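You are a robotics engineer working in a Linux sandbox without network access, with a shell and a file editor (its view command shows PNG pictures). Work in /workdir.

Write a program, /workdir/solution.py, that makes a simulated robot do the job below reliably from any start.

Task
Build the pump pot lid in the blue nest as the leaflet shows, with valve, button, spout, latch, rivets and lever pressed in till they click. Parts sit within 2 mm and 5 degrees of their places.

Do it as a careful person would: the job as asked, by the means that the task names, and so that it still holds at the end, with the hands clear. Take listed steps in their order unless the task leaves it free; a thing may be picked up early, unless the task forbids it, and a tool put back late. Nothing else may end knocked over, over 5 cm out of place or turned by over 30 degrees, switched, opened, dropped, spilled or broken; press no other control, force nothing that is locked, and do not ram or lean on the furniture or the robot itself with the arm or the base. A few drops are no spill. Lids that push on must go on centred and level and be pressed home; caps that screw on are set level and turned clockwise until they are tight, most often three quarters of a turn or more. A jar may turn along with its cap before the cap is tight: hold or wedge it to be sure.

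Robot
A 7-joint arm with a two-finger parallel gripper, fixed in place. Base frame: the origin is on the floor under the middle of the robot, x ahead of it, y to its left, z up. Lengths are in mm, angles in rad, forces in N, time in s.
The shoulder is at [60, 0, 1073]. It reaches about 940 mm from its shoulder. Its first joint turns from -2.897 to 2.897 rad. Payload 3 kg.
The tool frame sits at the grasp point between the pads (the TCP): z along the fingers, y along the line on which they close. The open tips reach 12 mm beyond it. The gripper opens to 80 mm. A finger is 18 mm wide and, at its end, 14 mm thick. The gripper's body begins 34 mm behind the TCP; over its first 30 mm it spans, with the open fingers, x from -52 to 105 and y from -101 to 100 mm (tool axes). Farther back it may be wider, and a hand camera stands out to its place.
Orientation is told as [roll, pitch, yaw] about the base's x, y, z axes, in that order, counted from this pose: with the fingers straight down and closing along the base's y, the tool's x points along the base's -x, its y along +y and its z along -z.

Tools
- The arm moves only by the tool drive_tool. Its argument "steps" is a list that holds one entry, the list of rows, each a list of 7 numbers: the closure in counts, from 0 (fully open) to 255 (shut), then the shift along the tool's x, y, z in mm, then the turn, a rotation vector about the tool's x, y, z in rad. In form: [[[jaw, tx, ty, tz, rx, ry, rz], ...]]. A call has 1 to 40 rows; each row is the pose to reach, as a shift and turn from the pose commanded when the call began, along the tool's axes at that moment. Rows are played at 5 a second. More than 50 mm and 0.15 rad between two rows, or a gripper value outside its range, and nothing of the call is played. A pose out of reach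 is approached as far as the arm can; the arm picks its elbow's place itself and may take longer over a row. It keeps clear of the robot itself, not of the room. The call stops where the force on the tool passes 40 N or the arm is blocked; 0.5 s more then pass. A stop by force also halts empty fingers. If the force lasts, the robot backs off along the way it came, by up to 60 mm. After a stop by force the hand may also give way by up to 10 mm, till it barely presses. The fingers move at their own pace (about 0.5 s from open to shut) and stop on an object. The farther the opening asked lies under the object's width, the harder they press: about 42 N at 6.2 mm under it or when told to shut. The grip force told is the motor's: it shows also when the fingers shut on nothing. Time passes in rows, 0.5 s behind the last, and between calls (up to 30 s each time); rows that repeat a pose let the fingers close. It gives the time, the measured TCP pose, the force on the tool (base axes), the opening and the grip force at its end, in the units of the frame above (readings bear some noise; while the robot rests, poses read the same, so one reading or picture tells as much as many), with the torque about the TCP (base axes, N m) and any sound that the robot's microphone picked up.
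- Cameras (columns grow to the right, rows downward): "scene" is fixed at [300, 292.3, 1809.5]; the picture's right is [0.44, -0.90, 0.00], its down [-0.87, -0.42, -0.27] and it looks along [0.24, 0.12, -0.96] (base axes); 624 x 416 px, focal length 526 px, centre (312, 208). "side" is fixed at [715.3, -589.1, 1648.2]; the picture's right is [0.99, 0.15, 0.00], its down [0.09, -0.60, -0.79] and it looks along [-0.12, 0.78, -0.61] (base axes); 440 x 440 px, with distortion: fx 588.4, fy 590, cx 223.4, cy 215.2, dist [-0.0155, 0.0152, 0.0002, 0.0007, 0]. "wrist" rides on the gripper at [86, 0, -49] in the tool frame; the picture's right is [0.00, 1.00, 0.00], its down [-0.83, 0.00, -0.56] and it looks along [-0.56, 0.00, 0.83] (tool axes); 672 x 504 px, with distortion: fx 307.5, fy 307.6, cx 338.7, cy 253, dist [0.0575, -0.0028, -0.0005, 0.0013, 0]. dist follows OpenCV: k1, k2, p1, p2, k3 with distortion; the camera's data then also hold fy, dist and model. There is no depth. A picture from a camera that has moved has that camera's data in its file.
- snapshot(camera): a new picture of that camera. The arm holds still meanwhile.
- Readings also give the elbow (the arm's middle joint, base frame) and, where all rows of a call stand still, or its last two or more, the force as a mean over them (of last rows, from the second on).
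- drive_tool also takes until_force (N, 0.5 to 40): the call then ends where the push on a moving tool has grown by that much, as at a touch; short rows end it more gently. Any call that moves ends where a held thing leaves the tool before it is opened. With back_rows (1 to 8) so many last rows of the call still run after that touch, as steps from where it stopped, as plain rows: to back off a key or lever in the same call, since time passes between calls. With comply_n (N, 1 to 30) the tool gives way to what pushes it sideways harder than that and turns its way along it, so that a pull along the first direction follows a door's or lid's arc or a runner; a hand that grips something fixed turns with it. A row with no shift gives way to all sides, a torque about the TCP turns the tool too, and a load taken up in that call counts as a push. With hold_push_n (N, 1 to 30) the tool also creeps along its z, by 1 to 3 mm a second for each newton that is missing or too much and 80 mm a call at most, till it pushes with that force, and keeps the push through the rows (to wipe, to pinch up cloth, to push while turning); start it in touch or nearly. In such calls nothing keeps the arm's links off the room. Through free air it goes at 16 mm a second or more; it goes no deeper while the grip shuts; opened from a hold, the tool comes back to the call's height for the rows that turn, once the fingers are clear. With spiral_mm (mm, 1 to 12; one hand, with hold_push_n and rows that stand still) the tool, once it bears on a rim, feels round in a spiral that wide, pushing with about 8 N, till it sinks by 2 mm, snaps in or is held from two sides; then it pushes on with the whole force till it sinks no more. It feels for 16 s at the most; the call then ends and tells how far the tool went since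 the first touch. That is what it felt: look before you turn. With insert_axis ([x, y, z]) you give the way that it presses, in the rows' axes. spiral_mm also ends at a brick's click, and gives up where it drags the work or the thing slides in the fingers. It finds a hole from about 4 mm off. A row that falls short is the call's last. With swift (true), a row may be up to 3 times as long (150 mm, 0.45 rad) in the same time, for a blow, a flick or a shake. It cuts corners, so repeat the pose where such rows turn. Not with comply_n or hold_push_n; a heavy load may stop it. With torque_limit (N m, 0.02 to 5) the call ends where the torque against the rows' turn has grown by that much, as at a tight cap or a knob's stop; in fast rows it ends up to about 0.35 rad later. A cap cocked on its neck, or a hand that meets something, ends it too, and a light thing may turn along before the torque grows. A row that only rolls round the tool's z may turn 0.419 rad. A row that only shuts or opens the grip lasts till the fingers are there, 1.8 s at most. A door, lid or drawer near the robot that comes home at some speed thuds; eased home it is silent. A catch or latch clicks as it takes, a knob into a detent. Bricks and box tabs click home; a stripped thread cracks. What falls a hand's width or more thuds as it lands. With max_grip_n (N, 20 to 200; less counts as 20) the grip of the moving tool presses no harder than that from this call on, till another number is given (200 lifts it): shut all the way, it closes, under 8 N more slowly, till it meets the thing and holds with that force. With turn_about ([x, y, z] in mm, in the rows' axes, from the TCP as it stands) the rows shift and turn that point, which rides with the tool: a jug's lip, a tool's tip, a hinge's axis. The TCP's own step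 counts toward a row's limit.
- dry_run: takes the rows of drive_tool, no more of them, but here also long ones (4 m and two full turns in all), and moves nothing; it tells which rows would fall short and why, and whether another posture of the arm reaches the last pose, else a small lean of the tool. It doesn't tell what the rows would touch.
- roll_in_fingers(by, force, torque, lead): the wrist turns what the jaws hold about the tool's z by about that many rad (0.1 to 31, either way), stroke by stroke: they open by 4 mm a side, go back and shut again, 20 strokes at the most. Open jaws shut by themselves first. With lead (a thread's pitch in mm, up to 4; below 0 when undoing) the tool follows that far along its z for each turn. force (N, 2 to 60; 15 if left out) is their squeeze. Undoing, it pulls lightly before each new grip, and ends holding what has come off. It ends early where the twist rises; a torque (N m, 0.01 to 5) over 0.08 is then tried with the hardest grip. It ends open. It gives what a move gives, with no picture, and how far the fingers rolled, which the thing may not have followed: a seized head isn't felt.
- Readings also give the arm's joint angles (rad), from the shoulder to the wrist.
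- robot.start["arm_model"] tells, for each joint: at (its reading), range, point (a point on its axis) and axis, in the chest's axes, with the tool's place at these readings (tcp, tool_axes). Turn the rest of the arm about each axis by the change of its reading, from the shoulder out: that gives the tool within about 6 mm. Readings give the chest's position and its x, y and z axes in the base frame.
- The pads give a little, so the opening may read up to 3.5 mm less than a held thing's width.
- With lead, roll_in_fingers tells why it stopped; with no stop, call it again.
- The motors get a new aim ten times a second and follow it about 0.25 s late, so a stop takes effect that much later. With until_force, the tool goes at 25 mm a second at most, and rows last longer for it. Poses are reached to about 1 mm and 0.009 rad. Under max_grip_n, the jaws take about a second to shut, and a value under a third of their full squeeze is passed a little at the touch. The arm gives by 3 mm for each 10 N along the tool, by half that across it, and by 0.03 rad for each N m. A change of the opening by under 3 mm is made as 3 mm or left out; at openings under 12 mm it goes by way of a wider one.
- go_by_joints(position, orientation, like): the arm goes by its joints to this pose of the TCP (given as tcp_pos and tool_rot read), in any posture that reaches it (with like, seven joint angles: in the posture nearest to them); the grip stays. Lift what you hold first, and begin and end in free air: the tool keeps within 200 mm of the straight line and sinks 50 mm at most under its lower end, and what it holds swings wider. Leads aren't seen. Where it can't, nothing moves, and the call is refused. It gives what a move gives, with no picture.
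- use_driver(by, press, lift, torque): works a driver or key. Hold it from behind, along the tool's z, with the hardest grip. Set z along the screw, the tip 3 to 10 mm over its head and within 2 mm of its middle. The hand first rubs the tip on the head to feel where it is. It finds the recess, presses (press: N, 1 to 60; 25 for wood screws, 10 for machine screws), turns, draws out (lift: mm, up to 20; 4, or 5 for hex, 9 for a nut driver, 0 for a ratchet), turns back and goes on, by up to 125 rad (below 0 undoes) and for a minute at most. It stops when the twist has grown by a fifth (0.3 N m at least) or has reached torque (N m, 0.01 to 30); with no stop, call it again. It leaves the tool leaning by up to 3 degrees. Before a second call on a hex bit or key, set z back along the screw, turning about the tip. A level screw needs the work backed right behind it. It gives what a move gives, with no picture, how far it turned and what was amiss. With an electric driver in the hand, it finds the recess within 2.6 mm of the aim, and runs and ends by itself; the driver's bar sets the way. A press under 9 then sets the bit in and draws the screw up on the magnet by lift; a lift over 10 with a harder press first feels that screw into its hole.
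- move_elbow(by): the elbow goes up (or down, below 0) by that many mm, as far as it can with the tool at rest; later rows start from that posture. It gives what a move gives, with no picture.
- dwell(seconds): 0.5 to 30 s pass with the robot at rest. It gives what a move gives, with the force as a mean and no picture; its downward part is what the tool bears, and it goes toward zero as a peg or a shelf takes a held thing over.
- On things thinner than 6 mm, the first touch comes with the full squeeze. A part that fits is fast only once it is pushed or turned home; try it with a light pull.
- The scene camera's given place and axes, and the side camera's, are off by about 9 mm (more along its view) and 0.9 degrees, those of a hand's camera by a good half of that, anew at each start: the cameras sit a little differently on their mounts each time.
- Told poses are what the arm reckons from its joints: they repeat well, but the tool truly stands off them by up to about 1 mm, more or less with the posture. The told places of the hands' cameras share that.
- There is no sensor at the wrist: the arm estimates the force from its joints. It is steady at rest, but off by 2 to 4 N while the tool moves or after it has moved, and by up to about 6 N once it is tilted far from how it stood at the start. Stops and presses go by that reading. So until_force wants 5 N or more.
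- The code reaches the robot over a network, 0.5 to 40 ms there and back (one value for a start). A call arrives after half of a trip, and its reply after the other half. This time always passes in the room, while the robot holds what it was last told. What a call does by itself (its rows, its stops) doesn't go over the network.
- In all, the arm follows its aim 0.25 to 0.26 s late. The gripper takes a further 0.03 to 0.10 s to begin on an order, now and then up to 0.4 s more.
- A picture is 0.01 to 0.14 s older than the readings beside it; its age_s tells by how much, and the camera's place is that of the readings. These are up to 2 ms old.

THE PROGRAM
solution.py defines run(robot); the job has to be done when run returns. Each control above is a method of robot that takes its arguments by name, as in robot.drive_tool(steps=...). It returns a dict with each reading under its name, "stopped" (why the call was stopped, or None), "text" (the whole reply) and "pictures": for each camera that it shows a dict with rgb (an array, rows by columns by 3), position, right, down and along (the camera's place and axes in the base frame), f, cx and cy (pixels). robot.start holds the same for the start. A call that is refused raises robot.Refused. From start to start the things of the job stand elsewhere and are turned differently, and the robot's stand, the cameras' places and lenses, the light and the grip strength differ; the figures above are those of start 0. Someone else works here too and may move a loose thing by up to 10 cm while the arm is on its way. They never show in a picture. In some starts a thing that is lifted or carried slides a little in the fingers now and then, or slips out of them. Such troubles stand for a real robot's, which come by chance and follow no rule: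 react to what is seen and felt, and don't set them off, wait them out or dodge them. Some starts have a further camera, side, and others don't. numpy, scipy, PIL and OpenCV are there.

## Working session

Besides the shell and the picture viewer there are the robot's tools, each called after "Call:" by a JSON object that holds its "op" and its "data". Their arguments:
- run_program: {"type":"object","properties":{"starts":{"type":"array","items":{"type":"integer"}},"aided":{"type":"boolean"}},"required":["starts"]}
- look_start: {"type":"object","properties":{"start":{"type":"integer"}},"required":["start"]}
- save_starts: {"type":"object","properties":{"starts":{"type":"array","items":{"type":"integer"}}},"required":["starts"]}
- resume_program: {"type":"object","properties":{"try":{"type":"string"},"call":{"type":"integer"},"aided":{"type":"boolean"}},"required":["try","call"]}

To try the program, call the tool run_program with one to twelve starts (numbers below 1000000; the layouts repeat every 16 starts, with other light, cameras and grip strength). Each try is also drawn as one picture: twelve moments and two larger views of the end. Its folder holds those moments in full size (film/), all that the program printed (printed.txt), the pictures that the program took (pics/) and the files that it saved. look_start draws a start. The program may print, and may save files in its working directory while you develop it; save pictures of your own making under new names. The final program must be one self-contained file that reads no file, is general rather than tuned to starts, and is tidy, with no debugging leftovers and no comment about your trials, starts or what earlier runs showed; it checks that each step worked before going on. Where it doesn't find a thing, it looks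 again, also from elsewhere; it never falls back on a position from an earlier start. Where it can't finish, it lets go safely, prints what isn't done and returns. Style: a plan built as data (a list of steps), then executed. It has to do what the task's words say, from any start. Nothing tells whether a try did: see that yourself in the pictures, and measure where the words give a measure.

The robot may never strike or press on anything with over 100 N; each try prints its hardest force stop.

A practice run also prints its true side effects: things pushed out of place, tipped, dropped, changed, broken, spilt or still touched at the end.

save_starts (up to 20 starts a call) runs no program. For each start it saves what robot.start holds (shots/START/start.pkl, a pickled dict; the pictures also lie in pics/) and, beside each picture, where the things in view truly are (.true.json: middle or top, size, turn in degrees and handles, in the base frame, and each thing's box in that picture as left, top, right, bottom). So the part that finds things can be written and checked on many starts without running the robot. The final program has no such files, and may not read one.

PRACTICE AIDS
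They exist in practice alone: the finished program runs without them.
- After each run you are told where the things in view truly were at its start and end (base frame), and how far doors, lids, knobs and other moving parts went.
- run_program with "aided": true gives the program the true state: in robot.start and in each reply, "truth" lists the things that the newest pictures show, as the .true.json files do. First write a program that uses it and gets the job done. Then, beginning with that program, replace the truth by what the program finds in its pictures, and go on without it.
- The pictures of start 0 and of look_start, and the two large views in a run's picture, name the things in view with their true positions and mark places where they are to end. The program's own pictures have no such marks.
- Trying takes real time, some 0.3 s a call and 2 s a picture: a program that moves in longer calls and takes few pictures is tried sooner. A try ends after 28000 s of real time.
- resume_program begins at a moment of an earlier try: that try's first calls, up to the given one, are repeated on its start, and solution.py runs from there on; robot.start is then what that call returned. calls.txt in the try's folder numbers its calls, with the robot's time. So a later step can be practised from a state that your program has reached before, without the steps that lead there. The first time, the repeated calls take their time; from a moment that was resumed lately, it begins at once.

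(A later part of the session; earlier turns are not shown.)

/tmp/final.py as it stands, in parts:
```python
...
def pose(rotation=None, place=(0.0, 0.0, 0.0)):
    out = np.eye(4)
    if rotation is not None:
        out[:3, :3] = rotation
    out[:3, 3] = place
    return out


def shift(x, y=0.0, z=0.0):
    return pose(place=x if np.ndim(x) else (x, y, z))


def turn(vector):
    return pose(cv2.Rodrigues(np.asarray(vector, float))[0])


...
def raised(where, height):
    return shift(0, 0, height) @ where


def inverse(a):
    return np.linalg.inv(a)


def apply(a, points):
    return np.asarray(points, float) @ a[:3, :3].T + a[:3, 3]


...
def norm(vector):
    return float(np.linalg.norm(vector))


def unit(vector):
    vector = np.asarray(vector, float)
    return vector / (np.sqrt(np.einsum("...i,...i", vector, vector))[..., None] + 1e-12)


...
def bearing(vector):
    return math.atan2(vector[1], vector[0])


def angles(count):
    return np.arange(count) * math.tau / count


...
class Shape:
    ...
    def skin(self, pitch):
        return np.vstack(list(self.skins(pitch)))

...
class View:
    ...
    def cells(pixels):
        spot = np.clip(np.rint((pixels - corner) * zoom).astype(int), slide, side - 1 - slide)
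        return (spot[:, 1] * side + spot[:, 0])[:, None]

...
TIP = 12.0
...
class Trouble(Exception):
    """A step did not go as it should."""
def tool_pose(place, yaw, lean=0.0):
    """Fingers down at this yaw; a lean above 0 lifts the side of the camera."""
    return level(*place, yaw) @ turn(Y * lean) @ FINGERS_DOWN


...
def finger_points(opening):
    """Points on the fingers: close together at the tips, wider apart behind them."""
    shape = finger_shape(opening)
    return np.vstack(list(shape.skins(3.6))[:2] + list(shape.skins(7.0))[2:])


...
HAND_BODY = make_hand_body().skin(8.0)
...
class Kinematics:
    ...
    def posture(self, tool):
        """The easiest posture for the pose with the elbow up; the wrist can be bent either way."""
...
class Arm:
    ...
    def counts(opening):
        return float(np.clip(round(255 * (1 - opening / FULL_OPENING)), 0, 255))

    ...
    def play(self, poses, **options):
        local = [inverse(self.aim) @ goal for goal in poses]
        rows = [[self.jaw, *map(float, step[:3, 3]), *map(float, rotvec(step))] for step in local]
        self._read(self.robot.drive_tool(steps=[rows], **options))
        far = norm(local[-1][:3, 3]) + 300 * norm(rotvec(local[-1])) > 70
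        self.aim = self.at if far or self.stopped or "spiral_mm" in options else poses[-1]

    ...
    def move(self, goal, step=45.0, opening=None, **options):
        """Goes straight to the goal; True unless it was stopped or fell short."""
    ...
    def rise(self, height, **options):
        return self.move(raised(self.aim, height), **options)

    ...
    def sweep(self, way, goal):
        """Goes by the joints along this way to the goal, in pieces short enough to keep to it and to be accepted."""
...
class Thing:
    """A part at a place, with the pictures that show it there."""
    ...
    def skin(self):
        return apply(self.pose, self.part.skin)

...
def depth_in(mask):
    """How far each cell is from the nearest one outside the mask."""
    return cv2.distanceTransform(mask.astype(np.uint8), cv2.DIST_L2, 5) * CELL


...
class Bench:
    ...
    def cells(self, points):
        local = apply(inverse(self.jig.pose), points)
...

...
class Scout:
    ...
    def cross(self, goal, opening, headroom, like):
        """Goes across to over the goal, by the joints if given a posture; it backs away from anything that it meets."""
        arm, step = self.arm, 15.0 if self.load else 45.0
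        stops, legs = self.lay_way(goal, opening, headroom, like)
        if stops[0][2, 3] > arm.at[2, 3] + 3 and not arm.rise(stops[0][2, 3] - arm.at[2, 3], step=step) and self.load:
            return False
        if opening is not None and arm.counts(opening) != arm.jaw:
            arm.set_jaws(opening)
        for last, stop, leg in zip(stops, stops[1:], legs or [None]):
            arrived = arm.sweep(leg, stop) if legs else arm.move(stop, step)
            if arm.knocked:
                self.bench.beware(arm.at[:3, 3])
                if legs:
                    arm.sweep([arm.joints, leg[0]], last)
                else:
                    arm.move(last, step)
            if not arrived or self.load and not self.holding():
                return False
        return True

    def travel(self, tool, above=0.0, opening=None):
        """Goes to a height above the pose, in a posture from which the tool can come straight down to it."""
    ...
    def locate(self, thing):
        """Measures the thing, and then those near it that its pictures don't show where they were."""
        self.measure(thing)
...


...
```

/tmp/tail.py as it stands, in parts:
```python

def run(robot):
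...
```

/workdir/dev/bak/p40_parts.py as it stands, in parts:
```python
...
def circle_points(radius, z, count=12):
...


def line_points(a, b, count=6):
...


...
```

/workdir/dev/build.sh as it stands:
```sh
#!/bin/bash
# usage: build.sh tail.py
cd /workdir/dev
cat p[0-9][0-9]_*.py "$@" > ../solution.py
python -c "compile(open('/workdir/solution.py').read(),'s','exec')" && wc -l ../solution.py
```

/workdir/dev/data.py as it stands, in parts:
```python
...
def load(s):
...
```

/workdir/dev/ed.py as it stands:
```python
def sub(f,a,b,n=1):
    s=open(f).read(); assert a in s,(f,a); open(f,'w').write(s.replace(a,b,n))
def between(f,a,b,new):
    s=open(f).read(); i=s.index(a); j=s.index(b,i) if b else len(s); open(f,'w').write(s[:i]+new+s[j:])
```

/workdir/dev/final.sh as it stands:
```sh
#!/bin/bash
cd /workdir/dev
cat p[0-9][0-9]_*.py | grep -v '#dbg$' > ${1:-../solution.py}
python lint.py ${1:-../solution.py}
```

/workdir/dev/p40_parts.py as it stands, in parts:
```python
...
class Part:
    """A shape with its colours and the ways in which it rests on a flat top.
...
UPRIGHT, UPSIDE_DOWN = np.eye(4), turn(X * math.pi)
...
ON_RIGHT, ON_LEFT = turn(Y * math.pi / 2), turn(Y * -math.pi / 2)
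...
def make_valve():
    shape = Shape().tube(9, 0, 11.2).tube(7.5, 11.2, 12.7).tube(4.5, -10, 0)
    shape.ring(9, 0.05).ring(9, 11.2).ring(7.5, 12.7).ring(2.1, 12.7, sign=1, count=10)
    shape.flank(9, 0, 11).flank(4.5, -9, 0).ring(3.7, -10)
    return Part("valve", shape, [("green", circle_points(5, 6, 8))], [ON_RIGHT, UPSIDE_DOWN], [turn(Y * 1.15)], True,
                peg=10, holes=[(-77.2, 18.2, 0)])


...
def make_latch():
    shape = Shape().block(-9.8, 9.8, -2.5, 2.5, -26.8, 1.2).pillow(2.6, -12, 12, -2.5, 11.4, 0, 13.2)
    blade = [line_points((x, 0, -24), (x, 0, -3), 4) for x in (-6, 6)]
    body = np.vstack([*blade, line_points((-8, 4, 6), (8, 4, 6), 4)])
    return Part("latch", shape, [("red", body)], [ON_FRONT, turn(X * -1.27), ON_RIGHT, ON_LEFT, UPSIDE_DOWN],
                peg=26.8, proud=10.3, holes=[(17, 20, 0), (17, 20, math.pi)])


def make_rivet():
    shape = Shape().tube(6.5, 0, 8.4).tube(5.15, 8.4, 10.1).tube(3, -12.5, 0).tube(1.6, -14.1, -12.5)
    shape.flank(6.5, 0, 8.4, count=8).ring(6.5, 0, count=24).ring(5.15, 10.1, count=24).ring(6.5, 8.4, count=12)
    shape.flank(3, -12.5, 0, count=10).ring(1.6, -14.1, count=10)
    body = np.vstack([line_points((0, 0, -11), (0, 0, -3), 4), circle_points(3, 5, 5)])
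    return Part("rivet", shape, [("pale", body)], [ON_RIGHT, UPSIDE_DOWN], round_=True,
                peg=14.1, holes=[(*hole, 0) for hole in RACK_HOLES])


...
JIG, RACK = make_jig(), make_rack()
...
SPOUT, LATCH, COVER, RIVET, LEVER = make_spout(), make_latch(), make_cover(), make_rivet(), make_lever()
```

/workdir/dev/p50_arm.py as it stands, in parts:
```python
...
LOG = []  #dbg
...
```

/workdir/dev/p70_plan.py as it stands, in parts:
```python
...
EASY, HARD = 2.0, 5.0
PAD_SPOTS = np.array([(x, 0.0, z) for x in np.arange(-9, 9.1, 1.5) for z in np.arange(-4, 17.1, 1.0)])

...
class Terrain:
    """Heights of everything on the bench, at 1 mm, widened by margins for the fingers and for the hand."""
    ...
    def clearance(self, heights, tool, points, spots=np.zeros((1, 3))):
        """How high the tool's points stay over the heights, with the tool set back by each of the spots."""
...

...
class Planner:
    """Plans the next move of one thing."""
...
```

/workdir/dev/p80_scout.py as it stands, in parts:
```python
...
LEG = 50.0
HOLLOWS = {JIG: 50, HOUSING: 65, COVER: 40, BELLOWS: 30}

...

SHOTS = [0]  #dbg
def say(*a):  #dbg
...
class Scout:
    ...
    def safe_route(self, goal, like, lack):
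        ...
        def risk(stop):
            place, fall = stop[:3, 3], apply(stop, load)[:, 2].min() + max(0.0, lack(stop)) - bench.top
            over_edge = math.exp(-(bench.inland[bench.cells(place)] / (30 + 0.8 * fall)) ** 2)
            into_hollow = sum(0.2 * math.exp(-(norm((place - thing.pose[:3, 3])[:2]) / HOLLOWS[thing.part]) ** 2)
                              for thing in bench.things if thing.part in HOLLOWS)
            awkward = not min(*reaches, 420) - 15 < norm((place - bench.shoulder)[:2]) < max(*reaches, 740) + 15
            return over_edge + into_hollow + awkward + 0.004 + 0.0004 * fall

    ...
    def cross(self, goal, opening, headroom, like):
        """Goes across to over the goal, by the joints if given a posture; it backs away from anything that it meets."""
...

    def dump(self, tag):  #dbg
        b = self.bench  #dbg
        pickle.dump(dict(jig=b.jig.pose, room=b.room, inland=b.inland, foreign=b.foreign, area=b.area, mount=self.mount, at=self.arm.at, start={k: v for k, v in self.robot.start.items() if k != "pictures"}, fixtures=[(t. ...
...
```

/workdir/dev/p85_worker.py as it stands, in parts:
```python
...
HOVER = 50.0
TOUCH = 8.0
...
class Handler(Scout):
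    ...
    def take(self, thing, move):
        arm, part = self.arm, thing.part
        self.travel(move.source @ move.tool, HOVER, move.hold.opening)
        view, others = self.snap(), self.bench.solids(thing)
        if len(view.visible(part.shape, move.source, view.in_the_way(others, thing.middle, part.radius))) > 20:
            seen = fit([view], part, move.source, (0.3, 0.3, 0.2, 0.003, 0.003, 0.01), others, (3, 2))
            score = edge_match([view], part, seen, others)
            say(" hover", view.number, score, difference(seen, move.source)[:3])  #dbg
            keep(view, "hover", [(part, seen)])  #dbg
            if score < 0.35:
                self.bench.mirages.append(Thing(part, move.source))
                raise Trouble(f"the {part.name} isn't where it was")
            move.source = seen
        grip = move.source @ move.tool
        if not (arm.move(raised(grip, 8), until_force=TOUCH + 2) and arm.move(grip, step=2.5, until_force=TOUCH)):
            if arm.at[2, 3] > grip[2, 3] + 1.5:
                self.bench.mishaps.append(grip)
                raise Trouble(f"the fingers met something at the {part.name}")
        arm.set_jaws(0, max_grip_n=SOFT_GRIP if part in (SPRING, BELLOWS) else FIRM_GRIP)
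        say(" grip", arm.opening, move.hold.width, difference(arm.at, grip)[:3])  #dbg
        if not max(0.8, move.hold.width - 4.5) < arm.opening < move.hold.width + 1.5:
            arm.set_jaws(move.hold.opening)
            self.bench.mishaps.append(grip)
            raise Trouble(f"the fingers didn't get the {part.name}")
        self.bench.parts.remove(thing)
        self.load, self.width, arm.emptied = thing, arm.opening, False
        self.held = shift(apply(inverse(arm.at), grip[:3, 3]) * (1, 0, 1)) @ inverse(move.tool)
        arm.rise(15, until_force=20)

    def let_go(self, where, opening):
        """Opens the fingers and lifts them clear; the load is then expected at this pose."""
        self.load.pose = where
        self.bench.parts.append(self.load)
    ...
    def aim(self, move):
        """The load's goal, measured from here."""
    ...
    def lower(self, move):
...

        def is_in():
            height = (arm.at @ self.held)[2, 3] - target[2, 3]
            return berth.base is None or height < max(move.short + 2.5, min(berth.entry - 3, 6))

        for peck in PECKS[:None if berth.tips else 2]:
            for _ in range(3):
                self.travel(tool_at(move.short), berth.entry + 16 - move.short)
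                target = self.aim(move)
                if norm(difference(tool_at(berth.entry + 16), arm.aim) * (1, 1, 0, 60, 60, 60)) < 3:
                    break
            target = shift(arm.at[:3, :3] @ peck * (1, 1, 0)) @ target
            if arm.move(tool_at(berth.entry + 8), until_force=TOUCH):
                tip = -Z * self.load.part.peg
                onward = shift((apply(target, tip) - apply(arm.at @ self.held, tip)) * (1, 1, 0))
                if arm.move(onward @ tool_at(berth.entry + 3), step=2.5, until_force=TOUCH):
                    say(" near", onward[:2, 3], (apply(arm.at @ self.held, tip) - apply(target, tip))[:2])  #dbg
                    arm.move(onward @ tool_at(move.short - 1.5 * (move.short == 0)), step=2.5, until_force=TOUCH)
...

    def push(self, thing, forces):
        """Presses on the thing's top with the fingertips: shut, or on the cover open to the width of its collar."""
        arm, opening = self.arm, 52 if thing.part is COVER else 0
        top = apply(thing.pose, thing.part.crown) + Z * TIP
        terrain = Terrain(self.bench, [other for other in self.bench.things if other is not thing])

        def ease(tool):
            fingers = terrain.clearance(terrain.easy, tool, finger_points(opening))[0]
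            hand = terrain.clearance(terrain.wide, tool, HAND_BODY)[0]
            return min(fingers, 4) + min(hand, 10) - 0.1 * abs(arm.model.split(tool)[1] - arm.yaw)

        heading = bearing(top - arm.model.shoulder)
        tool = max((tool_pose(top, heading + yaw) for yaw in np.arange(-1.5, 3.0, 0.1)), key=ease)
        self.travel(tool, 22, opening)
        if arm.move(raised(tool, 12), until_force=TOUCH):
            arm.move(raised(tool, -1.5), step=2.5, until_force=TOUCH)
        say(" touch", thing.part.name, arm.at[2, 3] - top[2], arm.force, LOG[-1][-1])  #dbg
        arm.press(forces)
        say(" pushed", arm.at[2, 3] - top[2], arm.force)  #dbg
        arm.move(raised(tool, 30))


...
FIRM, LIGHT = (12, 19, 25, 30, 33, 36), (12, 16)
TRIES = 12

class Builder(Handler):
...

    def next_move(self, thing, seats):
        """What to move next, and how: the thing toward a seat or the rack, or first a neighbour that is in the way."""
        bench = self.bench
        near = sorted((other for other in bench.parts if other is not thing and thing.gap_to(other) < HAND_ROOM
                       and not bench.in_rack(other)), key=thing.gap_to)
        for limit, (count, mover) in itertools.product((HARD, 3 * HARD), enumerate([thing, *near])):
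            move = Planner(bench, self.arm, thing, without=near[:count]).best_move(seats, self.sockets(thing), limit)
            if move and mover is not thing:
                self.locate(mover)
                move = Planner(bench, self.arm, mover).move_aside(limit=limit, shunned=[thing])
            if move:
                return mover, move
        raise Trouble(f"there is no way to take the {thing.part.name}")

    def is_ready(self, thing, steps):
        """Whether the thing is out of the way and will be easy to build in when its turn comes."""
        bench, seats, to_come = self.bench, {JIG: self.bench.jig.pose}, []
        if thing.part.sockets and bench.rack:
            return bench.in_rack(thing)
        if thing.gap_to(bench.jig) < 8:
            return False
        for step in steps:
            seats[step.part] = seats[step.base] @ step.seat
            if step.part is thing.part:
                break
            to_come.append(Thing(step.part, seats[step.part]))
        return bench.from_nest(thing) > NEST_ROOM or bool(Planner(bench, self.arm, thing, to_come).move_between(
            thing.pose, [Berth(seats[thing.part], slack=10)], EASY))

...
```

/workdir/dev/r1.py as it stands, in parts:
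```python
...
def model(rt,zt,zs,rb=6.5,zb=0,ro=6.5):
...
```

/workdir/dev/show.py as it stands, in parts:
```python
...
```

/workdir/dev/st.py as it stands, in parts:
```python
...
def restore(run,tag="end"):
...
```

```bash
cd /workdir/runs; grep -n "rivet\|TROUBLE\|SETBACK\|confirm\|CHECK\|^mount" 026_start52/say.txt | cut -c1-170 | head -70; echo; grep -n "rivet\|TROUBLE\|SETBACK\|confirm\|CHECK\|^mount" 026_start59/say.txt | cut -c1-170 | head -70
```

```text
1:mount [-2.0 0.6 9.7] top 749.74 jig1.00 rac0.93 cov0.84 hou0.77 bel0.85 but0.69 lat0.74 lev0.79 val0.69 spr0.72 spo0.77 riv0.84 riv0.81 riv0.72
38:inspect rivet 29 [(0.75, 0)] err [-.10 -0.9 -.00]
39: move rivet 1.69 w 6 lean 15 15 short 0.14 ASIDE
47:inspect rivet 34 [(0.87, 2)] err [0.2 -1.1 -.10]
48: move rivet 3.70 w 13 lean -25 65 short 6.03 RACK
56:inspect rivet 38 [(0.83, 1)] err [.00 -1.4 -.00]
57:inspect rivet 40 [(0.88, 0)] err [0.7 -1.2 0.2]
58: move rivet 3.57 w 13 lean 45 -45 short 6.64 RACK
66:inspect rivet 44 [(0.81, 1)] err [0.6 -1.7 -0.2]
67:inspect rivet 46 [(0.84, 0)] err [0.9 -1.4 0.7]
68: move rivet 1.15 w 24.20 lean 5 5 short 0.59 ASIDE
75:inspect rivet 50 [(0.85, 2)] err [0.5 -1.0 0.5]
76: move rivet 3.28 w 13 lean 45 -45 short 6.64 RACK
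80:TROUBLE the rivet slipped out
81:inspect rivet 53 [(0.24, 1), (0.29, 10), (0.65, 50), (0.57, 398)] err [1.0 -1.2 0.3]
82:inspect rivet 55 [(0.68, 0)] err [0.6 -1.3 0.4]
83:inspect rivet 57 [(0.69, 0)] err [0.7 -1.2 0.2]
111:TROUBLE the spring slipped out
173:TROUBLE the cover slipped out
197:inspect rivet 121 [(0.43, 0), (0.24, 43), (0.6, 9), (0.51, 377)] err [-6.9 -1.5 5.8]
198:SETBACK there is no way to take the rivet
199:inspect rivet 123 [(0.44, 1), (0.0, 14), (0.5, 342), (0.47, 15)] err [115.8 317.1 -7.8]
200:inspect rivet 125 [(0.23, 1), (0.29, 8)] err [113.7 324.6 -7.8]
201:confirm rivet 0.55
202:inspect rivet 129 [(0.16, 1), (0.28, 7)] err [-54.8 2.0 0.4]
203:confirm rivet 0.54
204:inspect rivet 131 [(0.18, 1), (0.55, 11), (0.55, 11)] err [-21.9 -14.7 0.2]
205:confirm rivet 0.54
206:inspect rivet 133 [(0.23, 0), (0.38, 10), (0.41, 10)] err [71.6 363.1 -7.8]
207:confirm rivet 0.60
208:inspect rivet 139 [(0.19, 0), (0.25, 11)] err [323.7 78.9 -7.8]
209:confirm rivet 0.54
210:inspect rivet 141 [(0.32, 1), (0.39, 2)] err [331.3 61.8 -7.7]
211:confirm rivet 0.45
212:inspect rivet 143 [(0.23, 1), (0.25, 6)] err [354.3 76.1 -7.8]
213:confirm rivet 0.44
214:inspect rivet 149 [(0.52, 2), (0.49, 7), (0.56, 11), (0.48, 392)] err [-15.7 -33.8 5.8]
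215:SETBACK there is no way to take the rivet
216:inspect rivet 151 [(0.19, 1), (0.52, 11), (0.63, 8)] err [-21.1 -27.8 5.8]
217:SETBACK there is no way to take the rivet

1:mount [1.5 1.1 -2.6] top 749.77 jig1.00 rac0.85 cov0.82 hou0.70 bel0.86 but0.77 lat0.80 lev0.78 val0.73 spr0.71 spo0.73 riv0.82 riv0.85 riv0.86
30:inspect rivet 25 [(0.83, 0)] err [1.2 -1.5 0.7]
31: move rivet 3.49 w 13 lean -25 65 short 4.67 RACK
39:inspect rivet 29 [(0.77, 0)] err [0.5 -0.4 .00]
40:inspect rivet 31 [(0.87, 1)] err [0.8 -1.1 0.4]
41: move rivet 1.51 w 24.20 lean 15 15 short 0.00 ASIDE
48:inspect rivet 35 [(0.87, 1)] err [1.1 -1.7 0.5]
49: move rivet 3.36 w 13 lean 45 -45 short 6.64 RACK
57:inspect rivet 39 [(0.78, 1)] err [.10 -0.4 0.3]
58:inspect rivet 41 [(0.89, 0)] err [0.3 -1.0 0.6]
59: move rivet 0.49 w 13 lean 0 0 short 0.59 ASIDE
66:inspect rivet 45 [(0.88, 1)] err [1.1 -1.2 0.3]
67: move rivet 3.39 w 13 lean 45 -45 short 6.64 RACK
77:inspect rivet 50 [(0.79, 1)] err [1.2 -1.1 0.4]
93:TROUBLE the valve slipped out
100:TROUBLE the valve slipped out
189:inspect rivet 111 [(0.81, 0)] err [0.7 -0.5 0.2]
190: move rivet 0.56 w 13 lean -2 0 short 0.00 COVER
202: SEATED rivet 116 0.68 base 0.72 [-.00 -0.2 .04] tilt 0.56 yaw -2.51 err [0.9 -1.1 .10]
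203:inspect rivet 118 [(0.68, 1), (0.71, 1)] err [0.9 -1.9 0.4]
204: move rivet 0.34 w 13 lean 0 0 short 0.00 COVER
208:TROUBLE the rivet slipped out
209:inspect rivet 121 [(0.05, 1), (0.17, 6), (0.62, 187)] err [-123.7 138.4 -5.7]
210:inspect rivet 123 [(0.0, 1), (0.6, 144)] err [2.1 68.7 2.3]
211:confirm rivet 0.59
212:inspect rivet 127 [(0.4, 2), (0.36, 10), (0.41, 38)] err [-28.1 77.0 7.9]
213:confirm rivet 0.47
214:inspect rivet 129 [(0.39, 2), (0.48, 5), (0.57, 17), (0.4, 54)] err [-40.2 88.6 7.9]
215:confirm rivet 0.46
216:inspect rivet 131 [(0.15, 1), (0.14, 1), (0.47, 365), (0.46, 111)] err [-318.0 176.4 -5.7]
217:confirm rivet 0.43
218:inspect rivet 137 [(0.19, 2), (0.28, 14), (0.49, 221)] err [12.9 34.0 14.1]
219:confirm rivet 0.55
220:inspect rivet 143 [(0.27, 2), (0.58, 11), (0.55, 23)] err [-45.4 106.9 2.3]
221:SETBACK there is no way to take the rivet
222:inspect rivet 145 [(0.48, 1), (0.08, 42), (0.45, 22), (0.45, 2)] err [-44.0 105.7 2.2]
223:SETBACK there is no way to take the rivet
224:inspect rivet 147 [(0.48, 0), (0.09, 48), (0.52, 10), (0.47, 316)] err [-47.2 96.4 2.2]
225:SETBACK there is no way to take the rivet
```

```bash
cd /workdir/dev; export OMP_NUM_THREADS=1; K=7 S=400 python show.py 026_start52 055 056 057 058 121 122 151 152 && cp /tmp/a.png /tmp/b.png; K=12 S=400 python show.py 026_start59 121 122 123 124 137 138 143 144 && echo ok; sed -n 200,209p ../runs/026_start59/say.txt
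```

```text
ok
   pushing 9.48 [0.9 .10 -1.3] [-2.7 -4.4 18.6] ['heard: snap']
 pressed -0.43
 SEATED rivet 116 0.68 base 0.72 [-.00 -0.2 .04] tilt 0.56 yaw -2.51 err [0.9 -1.1 .10]
inspect rivet 118 [(0.68, 1), (0.71, 1)] err [0.9 -1.9 0.4]
 move rivet 0.34 w 13 lean 0 0 short 0.00 COVER
 hover 120 0.81 [.11 -.14 -.03]
 grip 11.50 13 [.06 -.03 0.2]
 route [(105, 50), (102, 50), (102, 50), (102, 43), (105, 44), (110, 45), (117, 45), (125, 44), (135, 44), (145, 43), (157, 44), (172, 44), (190, 78), (207, 97), (227, 97)]
TROUBLE the rivet slipped out
inspect rivet 121 [(0.05, 1), (0.17, 6), (0.62, 187)] err [-123.7 138.4 -5.7]
```

View /tmp/b.png

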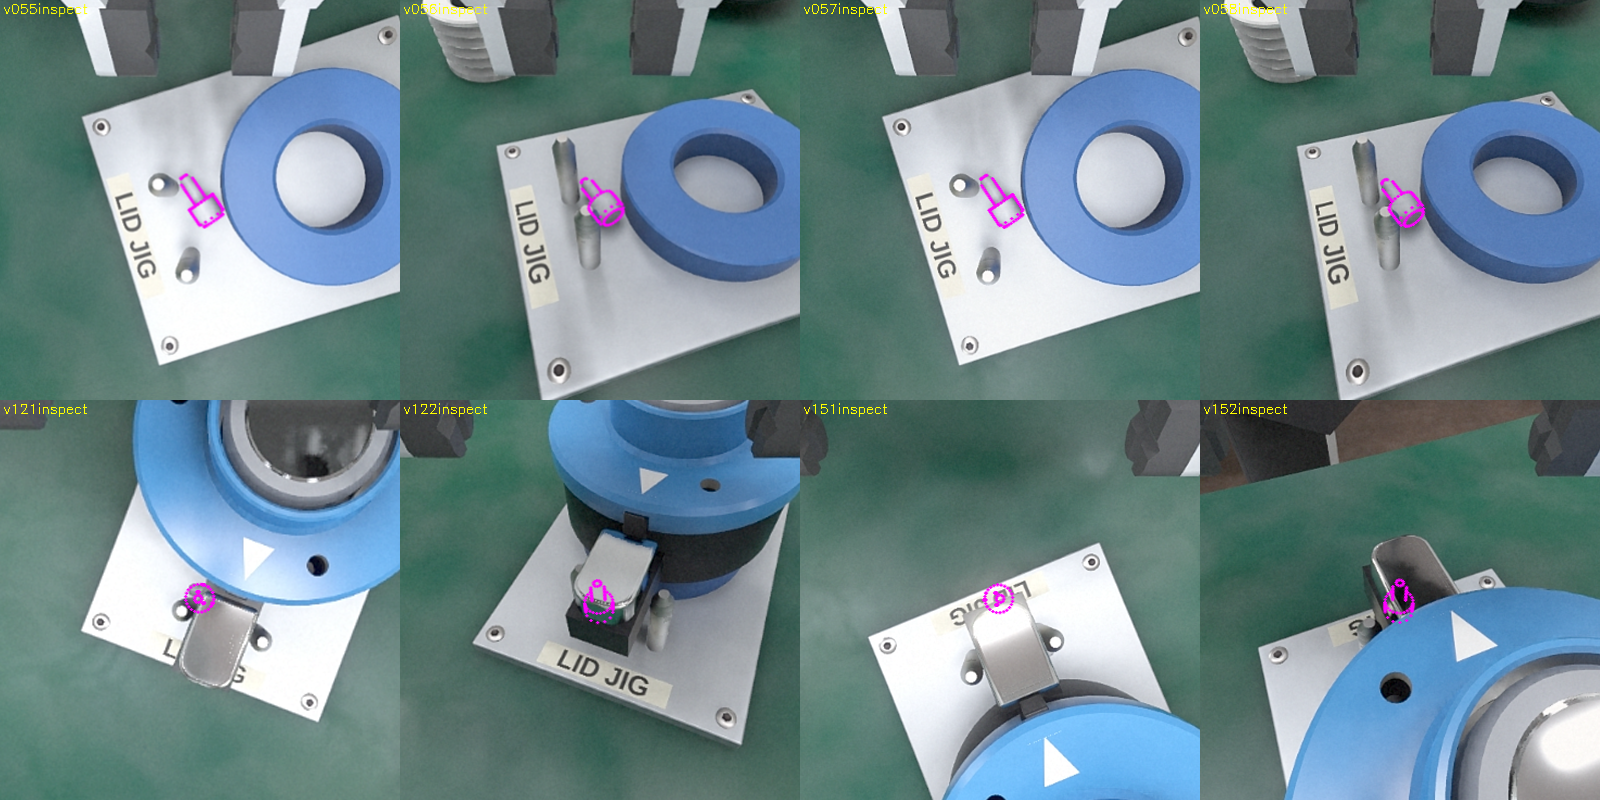

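View /tmp/a.png

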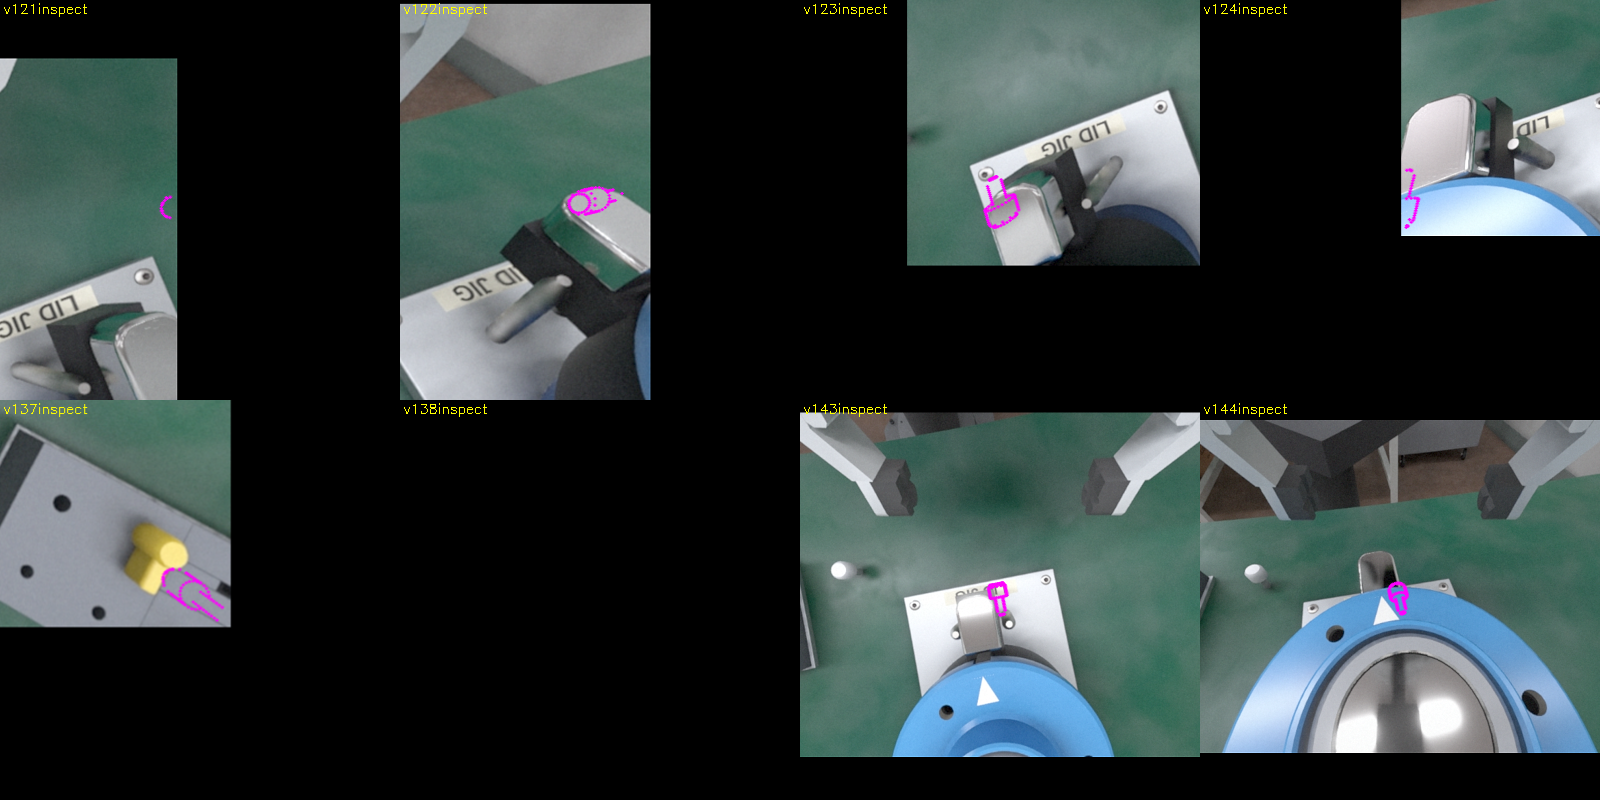

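```bash
cd /workdir/runs; sed -n 67,84p 026_start52/say.txt | cut -c1-220; python - <<'E'
import re
L=open('/workdir/runs/026_start52/log.txt').read().splitlines()
k=[i for i,l in enumerate(L) if 'left the tool' in l]
print(k)
for l in L[k[0]-8:k[0]+3]: print(l[:200])
E
grep -n "snapshot" 026_start52/calls.txt | sed -n '52,60p'; head -3 026_start52/calls.txt; grep -n "snapshot" 026_start59/calls.txt | sed -n '120,124p'
```

```text
inspect rivet 46 [(0.84, 0)] err [0.9 -1.4 0.7]
 move rivet 1.15 w 24.20 lean 5 5 short 0.59 ASIDE
 hover 48 0.89 [-0.2 .14 .00]
 grip 23.20 24.20 [-1.0 -0.8 0.2]
 route [(115, 48), (187, 48), (195, 47), (200, 46), (202, 46), (202, 46), (200, 46), (197, 55), (195, 55), (190, 48), (185, 48), (180, 48), (172, 46), (165, 20), (152, 20), (142, 20)]
 load 49 0.81 [0.2 -0.2 -.02] [-.01 .00 -.00] err [.10 -1.5 -0.4]
 near [0.6 0.2] [0.5 -0.3]
 down [0.3 0.2 0.4] [-.10 0.6 0.8] []
inspect rivet 50 [(0.85, 2)] err [0.5 -1.0 0.5]
 move rivet 3.28 w 13 lean 45 -45 short 6.64 RACK
 hover 52 0.89 [-0.2 -.01 -.01]
 grip 11.40 13 [0.3 -0.2 .06]
 route [(130, 20), (147, 21), (167, 21), (177, 47), (187, 51), (192, 50), (195, 48), (195, 49), (192, 48), (185, 55), (175, 67), (162, 71), (145, 72), (123, 71), (100, 63)]
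TROUBLE the rivet slipped out
inspect rivet 53 [(0.24, 1), (0.29, 10), (0.65, 50), (0.57, 398)] err [1.0 -1.2 0.3]
inspect rivet 55 [(0.68, 0)] err [0.6 -1.3 0.4]
inspect rivet 57 [(0.69, 0)] err [0.7 -1.2 0.2]
inspect housing 59 [(0.72, 0)] err [-.10 -1.1 -0.3]
[322, 413, 592]
459.2 [211.2 638.5 814.3] [0.7, 0.8, -1.6] 11.4 [1.44, 0.77, 0.04, 1.63, -0.74, 1.02, -1.0] []
460.1 [239.2 621.6 820.1] [2.1, 0.2, 0.5] 11.4 [1.36, 0.73, 0.04, 1.66, -0.57, 1.0, -1.12] []
461.2 [268.7 601.9 822.5] [-0.2, -0.8, 0.4] 11.4 [1.27, 0.71, 0.03, 1.67, -0.35, 0.99, -1.28] []
462.2 [297.6 575.9 821.9] [-0.6, -0.6, 0.5] 11.4 [1.15, 0.67, 0.05, 1.73, -0.13, 0.95, -1.46] []
463.2 [326.  546.7 824.6] [-0.5, 0.5, -0.3] 11.4 [1.04, 0.63, 0.05, 1.8, 0.12, 0.92, -1.63] []
464.3 [355.5 512.5 824.8] [-1.1, 0.7, -0.8] 11.4 [0.93, 0.59, 0.05, 1.89, 0.36, 0.9, -1.82] []
465.5 [384.6 473.3 830.8] [-1.3, -0.7, 0.1] 11.4 [0.82, 0.53, 0.05, 1.99, 0.61, 0.87, -2.0] []
466.5 [413.5 430.2 842.1] [-0.9, 0.4, -0.4] 11.4 [0.71, 0.46, 0.04, 2.09, 0.83, 0.85, -2.16] []
467.7 [441.6 384.1 846.2] [-0.8, 0.0, -0.5] 0.0 [0.59, 0.41, 0.05, 2.18, 1.01, 0.82, -2.3] ['stopped: the held thing left the tool']
468.7 [441.4 384.2 846.1] [-0.9, -0.2, -0.5] 19.0 [0.59, 0.41, 0.05, 2.18, 1.01, 0.83, -2.3] []
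470.6 [441.9 384.3 881.1] [-0.7, 0.2, -2.1] 19.0 [0.59, 0.33, 0.04, 2.2, 0.97, 0.86, -2.23] []
355:355 444.6 s snapshot
359:359 449.7 s snapshot
381:381 475.2 s snapshot
384:384 477.6 s snapshot
387:387 496.0 s snapshot
390:390 498.4 s snapshot
393:393 527.9 s snapshot
396:396 530.4 s snapshot
399:399 561.2 s snapshot
1 3.0 s go_by_joints
2 3.7 s drive_tool
3 3.7 s snapshot
769:769 990.0 s snapshot
772:772 995.0 s snapshot
786:786 1012.1 s snapshot
790:790 1017.1 s snapshot
794:794 1030.0 s snapshot
```

```bash
cd /workdir/dev; export OMP_NUM_THREADS=1; cat > /tmp/e.py <<'E'
import sys; sys.path.insert(0,'/workdir/dev')
from ed import *
f='p40_parts.py'
sub(f,'''    return Part("valve", shape, [("green", circle_points(5, 6, 8))], [ON_RIGHT, UPSIDE_DOWN], [turn(Y * 1.15)], True,
                peg=10, holes=[(-77.2, 18.2, 0)])''','''    return Part("valve", shape, [("green", circle_points(5, 6, 8))], [ON_RIGHT, UPSIDE_DOWN],
                [turn(Y * 1.15), UPRIGHT], round_=True, peg=10, holes=[(-77.2, 18.2, 0)])''')
sub(f,'''ON_RIGHT, ON_LEFT, UPSIDE_DOWN],
                peg=26.8''','''ON_RIGHT, ON_LEFT, UPSIDE_DOWN],
                [UPRIGHT], peg=26.8''')
sub(f,'[ON_RIGHT, UPSIDE_DOWN], round_=True,\n                peg=14.1','[ON_RIGHT, UPSIDE_DOWN], [UPRIGHT], round_=True,\n                peg=14.1')
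sub(f,'''UPSIDE_DOWN],
                peg=9,''','''UPSIDE_DOWN],
                [turn(X * 0.47), UPRIGHT], peg=9,''')
f='p80_scout.py'
sub(f,'HOLLOWS = {JIG: 50,','HOLLOWS = {JIG: 80,')
sub(f,'norm((place - thing.pose[:3, 3])[:2]) / HOLLOWS','norm((place - thing.middle)[:2]) / HOLLOWS')
f='p70_plan.py'
open(f,'a').write('''
    def strokes(self, tool, opening, own):
        """The level strokes of the fingers through this pose that begin beside the thing and meet nothing else.

        Each comes as its first and last pose and how far it passes beside the given one.
        """
        terrain, fingers = self.terrain, finger_points(opening)
        for way, aside in itertools.product(circle_points(1, 0, 4), STROKE_SIDES):
            way = apply(turn(Z * bearing(tool[:3, 1])), way)
            offsets = STROKE[:, None] * way + aside * np.cross(Z, way)
            spots = -offsets @ tool[:3, :3]
            first = np.argmax(own.clearance(own.easy, tool, fingers, spots) < 1) - 1
            free = terrain.clearance(terrain.tight, tool, fingers, spots[first:]) > 0.5
            if first >= 0 and free[:5].all():
                free &= terrain.clearance(terrain.wide, tool, HAND_BODY, spots[first:]) > 4
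                last = first + np.argmin([*free, False]) - 1
                if last > first + 3:
                    yield shift(offsets[first]) @ tool, shift(offsets[last]) @ tool, abs(aside)

    def best_shove(self):
        """The stroke of a fingertip that would sweep the thing farthest into the open, and the opening; or None."""
        bench, terrain, own = self.bench, self.terrain, Terrain(self.bench, [self.thing])
        centre, floor = self.thing.skin.mean(0), self.thing.skin[:, 2].min()
        room = np.minimum(depth_in(cv2.resize(terrain.tight, bench.room.shape[::-1]) < floor - bench.top + 4), 35)
        room[bench.inland < 50] = 0
        best, most = None, 4.0
        for yaw, lean, (opening, tip) in itertools.product(angles(24), (0.0, 0.5, -0.5, 0.9, -0.9), SHOVING_TIPS):
            tool = tool_pose((0, 0, 0), bearing(bench.jig.pose[:3, 0]) + yaw, lean)
            x, y, _ = centre - apply(tool, (0, tip, TIP))
            tool = shift(x, y, floor + 3 - apply(tool, finger_points(opening))[:, 2].min()) @ tool
            if best and abs(lean) > 0.6 or self.arm.model.posture(tool).margin < 0.25:
                continue
            for first, last, aside in self.strokes(tool, opening, own):
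                ahead = room[bench.cells(line_points(centre, centre + 0.8 * (last - first)[:3, 3], 20))]
                gain = ahead[np.argmax([*ahead[2:] < 3, True])] - ahead[0]
                failures = sum(norm((last - other)[:3, 3]) < 20 for other in bench.mishaps)
                merit = (gain - 0.6 * aside - 4 * abs(lean)) * 0.4 ** failures
                if merit > most:
                    best, most = (first, last, opening), merit
        return best
''')
sub(f,'PAD_SPOTS =','''STROKE, STROKE_SIDES = np.arange(-40, 45, 2.0), np.arange(-6, 6.1, 1.0)
SHOVING_TIPS = ((0, 0), (30, 22), (30, -22), (76, 45), (76, -45))  # the opening, and where along y the tip then is
PAD_SPOTS =''')
E
python /tmp/e.py; ./build.sh; cat > v1.py <<'E'
from st import *
import time
w,b=restore('026_start52','prepared')
th=min((t for t in b.parts if t.part is RIVET),key=b.from_nest)
J=inverse(b.jig.pose)
print(apply(J,th.middle),(J@th.pose)[:3,2])
t=time.time(); r=Planner(b,w.arm,th).best_shove(); print(time.time()-t)
if r:
    a,c,o=r; print(o); print((J@a).round(2)); print((J@c)[:3,3])
E
python v1.py
```

```text
Traceback (most recent call last):
  File "<string>", line 1, in <module>
    compile(open('/workdir/solution.py').read(),'s','exec')
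    ~~~~~~~^^^^^^^^^^^^^^^^^^^^^^^^^^^^^^^^^^^^^^^^^^^^^^^^
  File "s", line 1672
    gain = ahead[np.argmax([*ahead[2:] < 3, True])] - ahead[0]
                                       ^
SyntaxError: invalid syntax
Traceback (most recent call last):
  File "/workdir/dev/v1.py", line 1, in <module>
    from st import *
  File "/workdir/dev/st.py", line 1, in <module>
    from show import *
  File "/workdir/dev/show.py", line 1, in <module>
    from data import *
  File "/workdir/dev/data.py", line 1, in <module>
    from devlib import *
  File "/workdir/dev/devlib.py", line 3, in <module>
    exec(compile(open(_f).read(),_f,'exec'))
         ~~~~~~~^^^^^^^^^^^^^^^^^^^^^^^^^^^
  File "/workdir/dev/p70_plan.py", line 306
    gain = ahead[np.argmax([*ahead[2:] < 3, True])] - ahead[0]
                                       ^
SyntaxError: invalid syntax
```

```bash
cd /workdir/dev; export OMP_NUM_THREADS=1; sed -i 's/np.argmax(\[\*ahead\[2:\] < 3, True\])/np.argmax(np.append(ahead[2:] < 3, True))/; s/np.argmin(\[\*free, False\])/np.argmin(np.append(free, False))/' p70_plan.py; ./build.sh; python v1.py
```

```text
2412 ../solution.py
[ -8.4495579  -56.61831754  14.43491978] [ 0.95714935  0.28957124 -0.00369104]
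10.73804259300232
30
[[ -1.    -0.     0.    19.5 ]
 [ -0.     1.     0.   -76.63]
 [  0.     0.    -1.    22.9 ]
 [  0.     0.     0.     1.  ]]
[-52.50425215 -76.63486447  22.89657719]
```

```bash
cd /workdir/dev; export OMP_NUM_THREADS=1; cat > /tmp/e.py <<'E'
import sys; sys.path.insert(0,'/workdir/dev')
from ed import *
f='p85_worker.py'
sub(f,'''    def push(self, thing, forces):''','''    def shove(self, thing):
        """Sweeps the thing out of a tight place with a fingertip and finds it again; False if there is no way to."""
        arm, stroke = self.arm, Planner(self.bench, self.arm, thing).best_shove()
        say("SHOVE", thing.part.name, apply(inverse(self.bench.jig.pose), thing.middle), stroke and (stroke[2], (stroke[1] - stroke[0])[:3, 3].round().tolist(), round(math.degrees(math.acos(min(1, -stroke[0][2, 2]))))))  #dbg
        if stroke is None:
            return False
        first, last, opening = stroke
        self.bench.mishaps.append(last)
        self.travel(first, HOVER, opening)
        if arm.move(raised(first, 8), until_force=TOUCH + 2) and arm.move(first, step=2.5, until_force=TOUCH):
            arm.move(last, step=3.0, until_force=TOUCH + 2)
            say(" shoved", (arm.at - first)[:3, 3], arm.force, LOG[-1][-1])  #dbg
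            thing.pose = shift(0.8 * (arm.at - first)[:3, 3] * (1, 1, 0)) @ thing.pose
            arm.move(shift(3 * unit((first - last)[:3, 3])) @ arm.aim)
        arm.rise(HOVER, until_force=20)
        self.locate(thing)
        return True

    def push(self, thing, forces):''')
sub(f,'    def next_move(self, thing, seats):','    def choose_move(self, thing, seats):')
sub(f,'''                return mover, move
        raise Trouble(f"there is no way to take the {thing.part.name}")
''','''                return mover, move
        return None

    def next_move(self, thing, seats):
        """As choose_move, but a thing that the fingers can't get is first shoved to where they can."""
        if sum(norm(mishap[:3, 3] - thing.middle) < 25 for mishap in self.bench.mishaps) > 2:
            self.shove(thing)
        for _ in range(SHOVES):
            choice = self.choose_move(thing, seats)
            if choice:
                return choice
            if not self.shove(thing):
                break
        self.bench.mirages.append(Thing(thing.part, thing.pose))
        self.dump(f"noway{SHOTS[0]}")  #dbg
        raise Trouble(f"there is no way to take the {thing.part.name}")
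''')
sub(f,'TRIES = 12','TRIES, SHOVES = 12, 4')
# fault injection (practice only)
sub(f,'''        arm.rise(15, until_force=20)
''','''        arm.rise(15, until_force=20)
        key = (id(thing), move.berth.base and move.berth.base.part.name)  #dbg
        self.drop_at = RNG.uniform(0, 1.15) if key not in DROPPED and RNG.uniform() < INJECT else None  #dbg
        self.drop_at is None or DROPPED.add(key)  #dbg
''')
sub(f,'''                target = self.aim(move)
''','''                self.drop_at is None or self.inject(shift(0, 0, -8) @ arm.aim)  #dbg
                target = self.aim(move)
''')
f='p80_scout.py'
sub(f,'''            arrived = arm.sweep(leg, stop) if legs else arm.move(stop, step)
''','''            if self.load and self.drop_at is not None:  #dbg
                self.drop_at -= 1 / (len(stops) - 1)  #dbg
                if self.drop_at < 0: self.inject(shift(30 * unit((stop - last)[:3, 3])) @ arm.aim); return False  #dbg
            arrived = arm.sweep(leg, stop) if legs else arm.move(stop, step)
''')
sub(f,'''    def dump(self, tag):''','''    def inject(self, toward):  #dbg
        arm, self.drop_at = self.arm, None  #dbg
        arm.play([(arm.aim + toward) / 2]); arm.jaw = arm.counts(arm.opening + 7); arm.play([toward]); arm.emptied = True  #dbg
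        say("INJECT", self.load.part.name, apply(inverse(self.bench.jig.pose) @ arm.at @ self.held, self.load.part.middle))  #dbg
    def dump(self, tag):''')
sub(f,'''    def dump(self, tag):  #dbg''','''    def dump(self, tag):  #dbg''')
sub(f,'SHOTS = [0]  #dbg','SHOTS, INJECT, DROPPED, RNG = [0], 0.0, set(), np.random.default_rng()  #dbg')
E
python /tmp/e.py; ./build.sh; ./final.sh /tmp/final.py; grep -n "inject" -A3 p80_scout.py | head -30; ls; cat tail_j.py | head -40
```

```text
2455 ../solution.py
2388 lines
127:                if self.drop_at < 0: self.inject(shift(30 * unit((stop - last)[:3, 3])) @ arm.aim); return False  #dbg
128-            arrived = arm.sweep(leg, stop) if legs else arm.move(stop, step)
129-            if arm.knocked:
130-                self.bench.beware(arm.at[:3, 3])
--
251:    def inject(self, toward):  #dbg
252-        arm, self.drop_at = self.arm, None  #dbg
253-        arm.play([(arm.aim + toward) / 2]); arm.jaw = arm.counts(arm.opening + 7); arm.play([toward]); arm.emptied = True  #dbg
254-        say("INJECT", self.load.part.name, apply(inverse(self.bench.jig.pose) @ arm.at @ self.held, self.load.part.middle))  #dbg
bak
base.py
build.sh
c1.py
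c2.py
cal0.pkl
cal1.pkl
cal10.pkl
cal11.pkl
cal12.pkl
cal13.pkl
cal14.pkl
cal15.pkl
cal2.pkl
cal3.pkl
cal4.pkl
cal5.pkl
cal6.pkl
cal7.pkl
cal8.pkl
cal9.pkl
cam.py
d1.py
d2.py
d3.py
d4.py
d5.py
d6.py
data.py
devlib.py
e.py
e1.py
ed.py
f1.py
final.sh
found0.pkl
found1.pkl
found10.pkl
found11.pkl
found12.pkl
found13.pkl
found14.pkl
found15.pkl
found2.pkl
found3.pkl
found4.pkl
found5.pkl
found6.pkl
found7.pkl
found8.pkl
found9.pkl
g1.py
g2.py
gt0.pkl
gt1.pkl
gt10.pkl
gt11.pkl
gt12.pkl
gt13.pkl
gt14.pkl
gt15.pkl
gt2.pkl
gt3.pkl
gt4.pkl
gt5.pkl
gt6.pkl
gt7.pkl
gt8.pkl
gt9.pkl
k1.py
k2.py
k3.py
k4.py
l1.py
lint.py
m1.py
m2.py
m3.py
m4.py
m5.py
m6.py
m7.py
meas.py
mont.py
n1.py
n2.py
n3.py
p10_geom.py
p20_shape.py
p30_view.py
p40_parts.py
p50_arm.py
p60_bench.py
p7.pkl
p70_plan.py
p80_scout.py
p85_worker.py
p90_main.py
r1.py
s1.py
s2.py
say.txt
show.py
st.py
t1.py
t2.py
t3.py
t4.py
tail_collect.py
tail_j.py
true13.pkl
v1.py
w1.py
w2.py
w3.py
w4.py
w5.py
w6.py


def run(robot):
    arm = Arm(robot); m = arm.model; j0 = arm.joints.copy(); j1 = np.array([0.6, 0.35, 0, 2.45, 2.1, 0.55, -2.7])
    def go(j, tag):
        T = m.forward(j)[0]; rot = Rotation.from_matrix((T @ FINGERS_DOWN)[:3, :3]).as_euler("xyz")
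        try:
            r = robot.go_by_joints(position=T[:3, 3].tolist(), orientation=rot.tolist(), like=j.tolist()); arm._read(r); arm.aim = arm.at
            print(tag, "ok", np.round(arm.joints - j, 2).tolist(), np.round(T[:3, 3])); return True
        except robot.Refused as e:
            print(tag, "REFUSED", str(e)[:300], np.round(T[:3, 3])); return False
    go(j1, "whole")
    for s in (0.25, 0.5, 0.75, 1.0):
        go(j0 + s * (j1 - j0), s)
    go(j0, "back")
```

```bash
cd /workdir/dev; sed -i 's/RNG = \[0\], 0.0,/RNG = [0], 0.5,/' p80_scout.py; ./build.sh
```

```text
2455 ../solution.py
```

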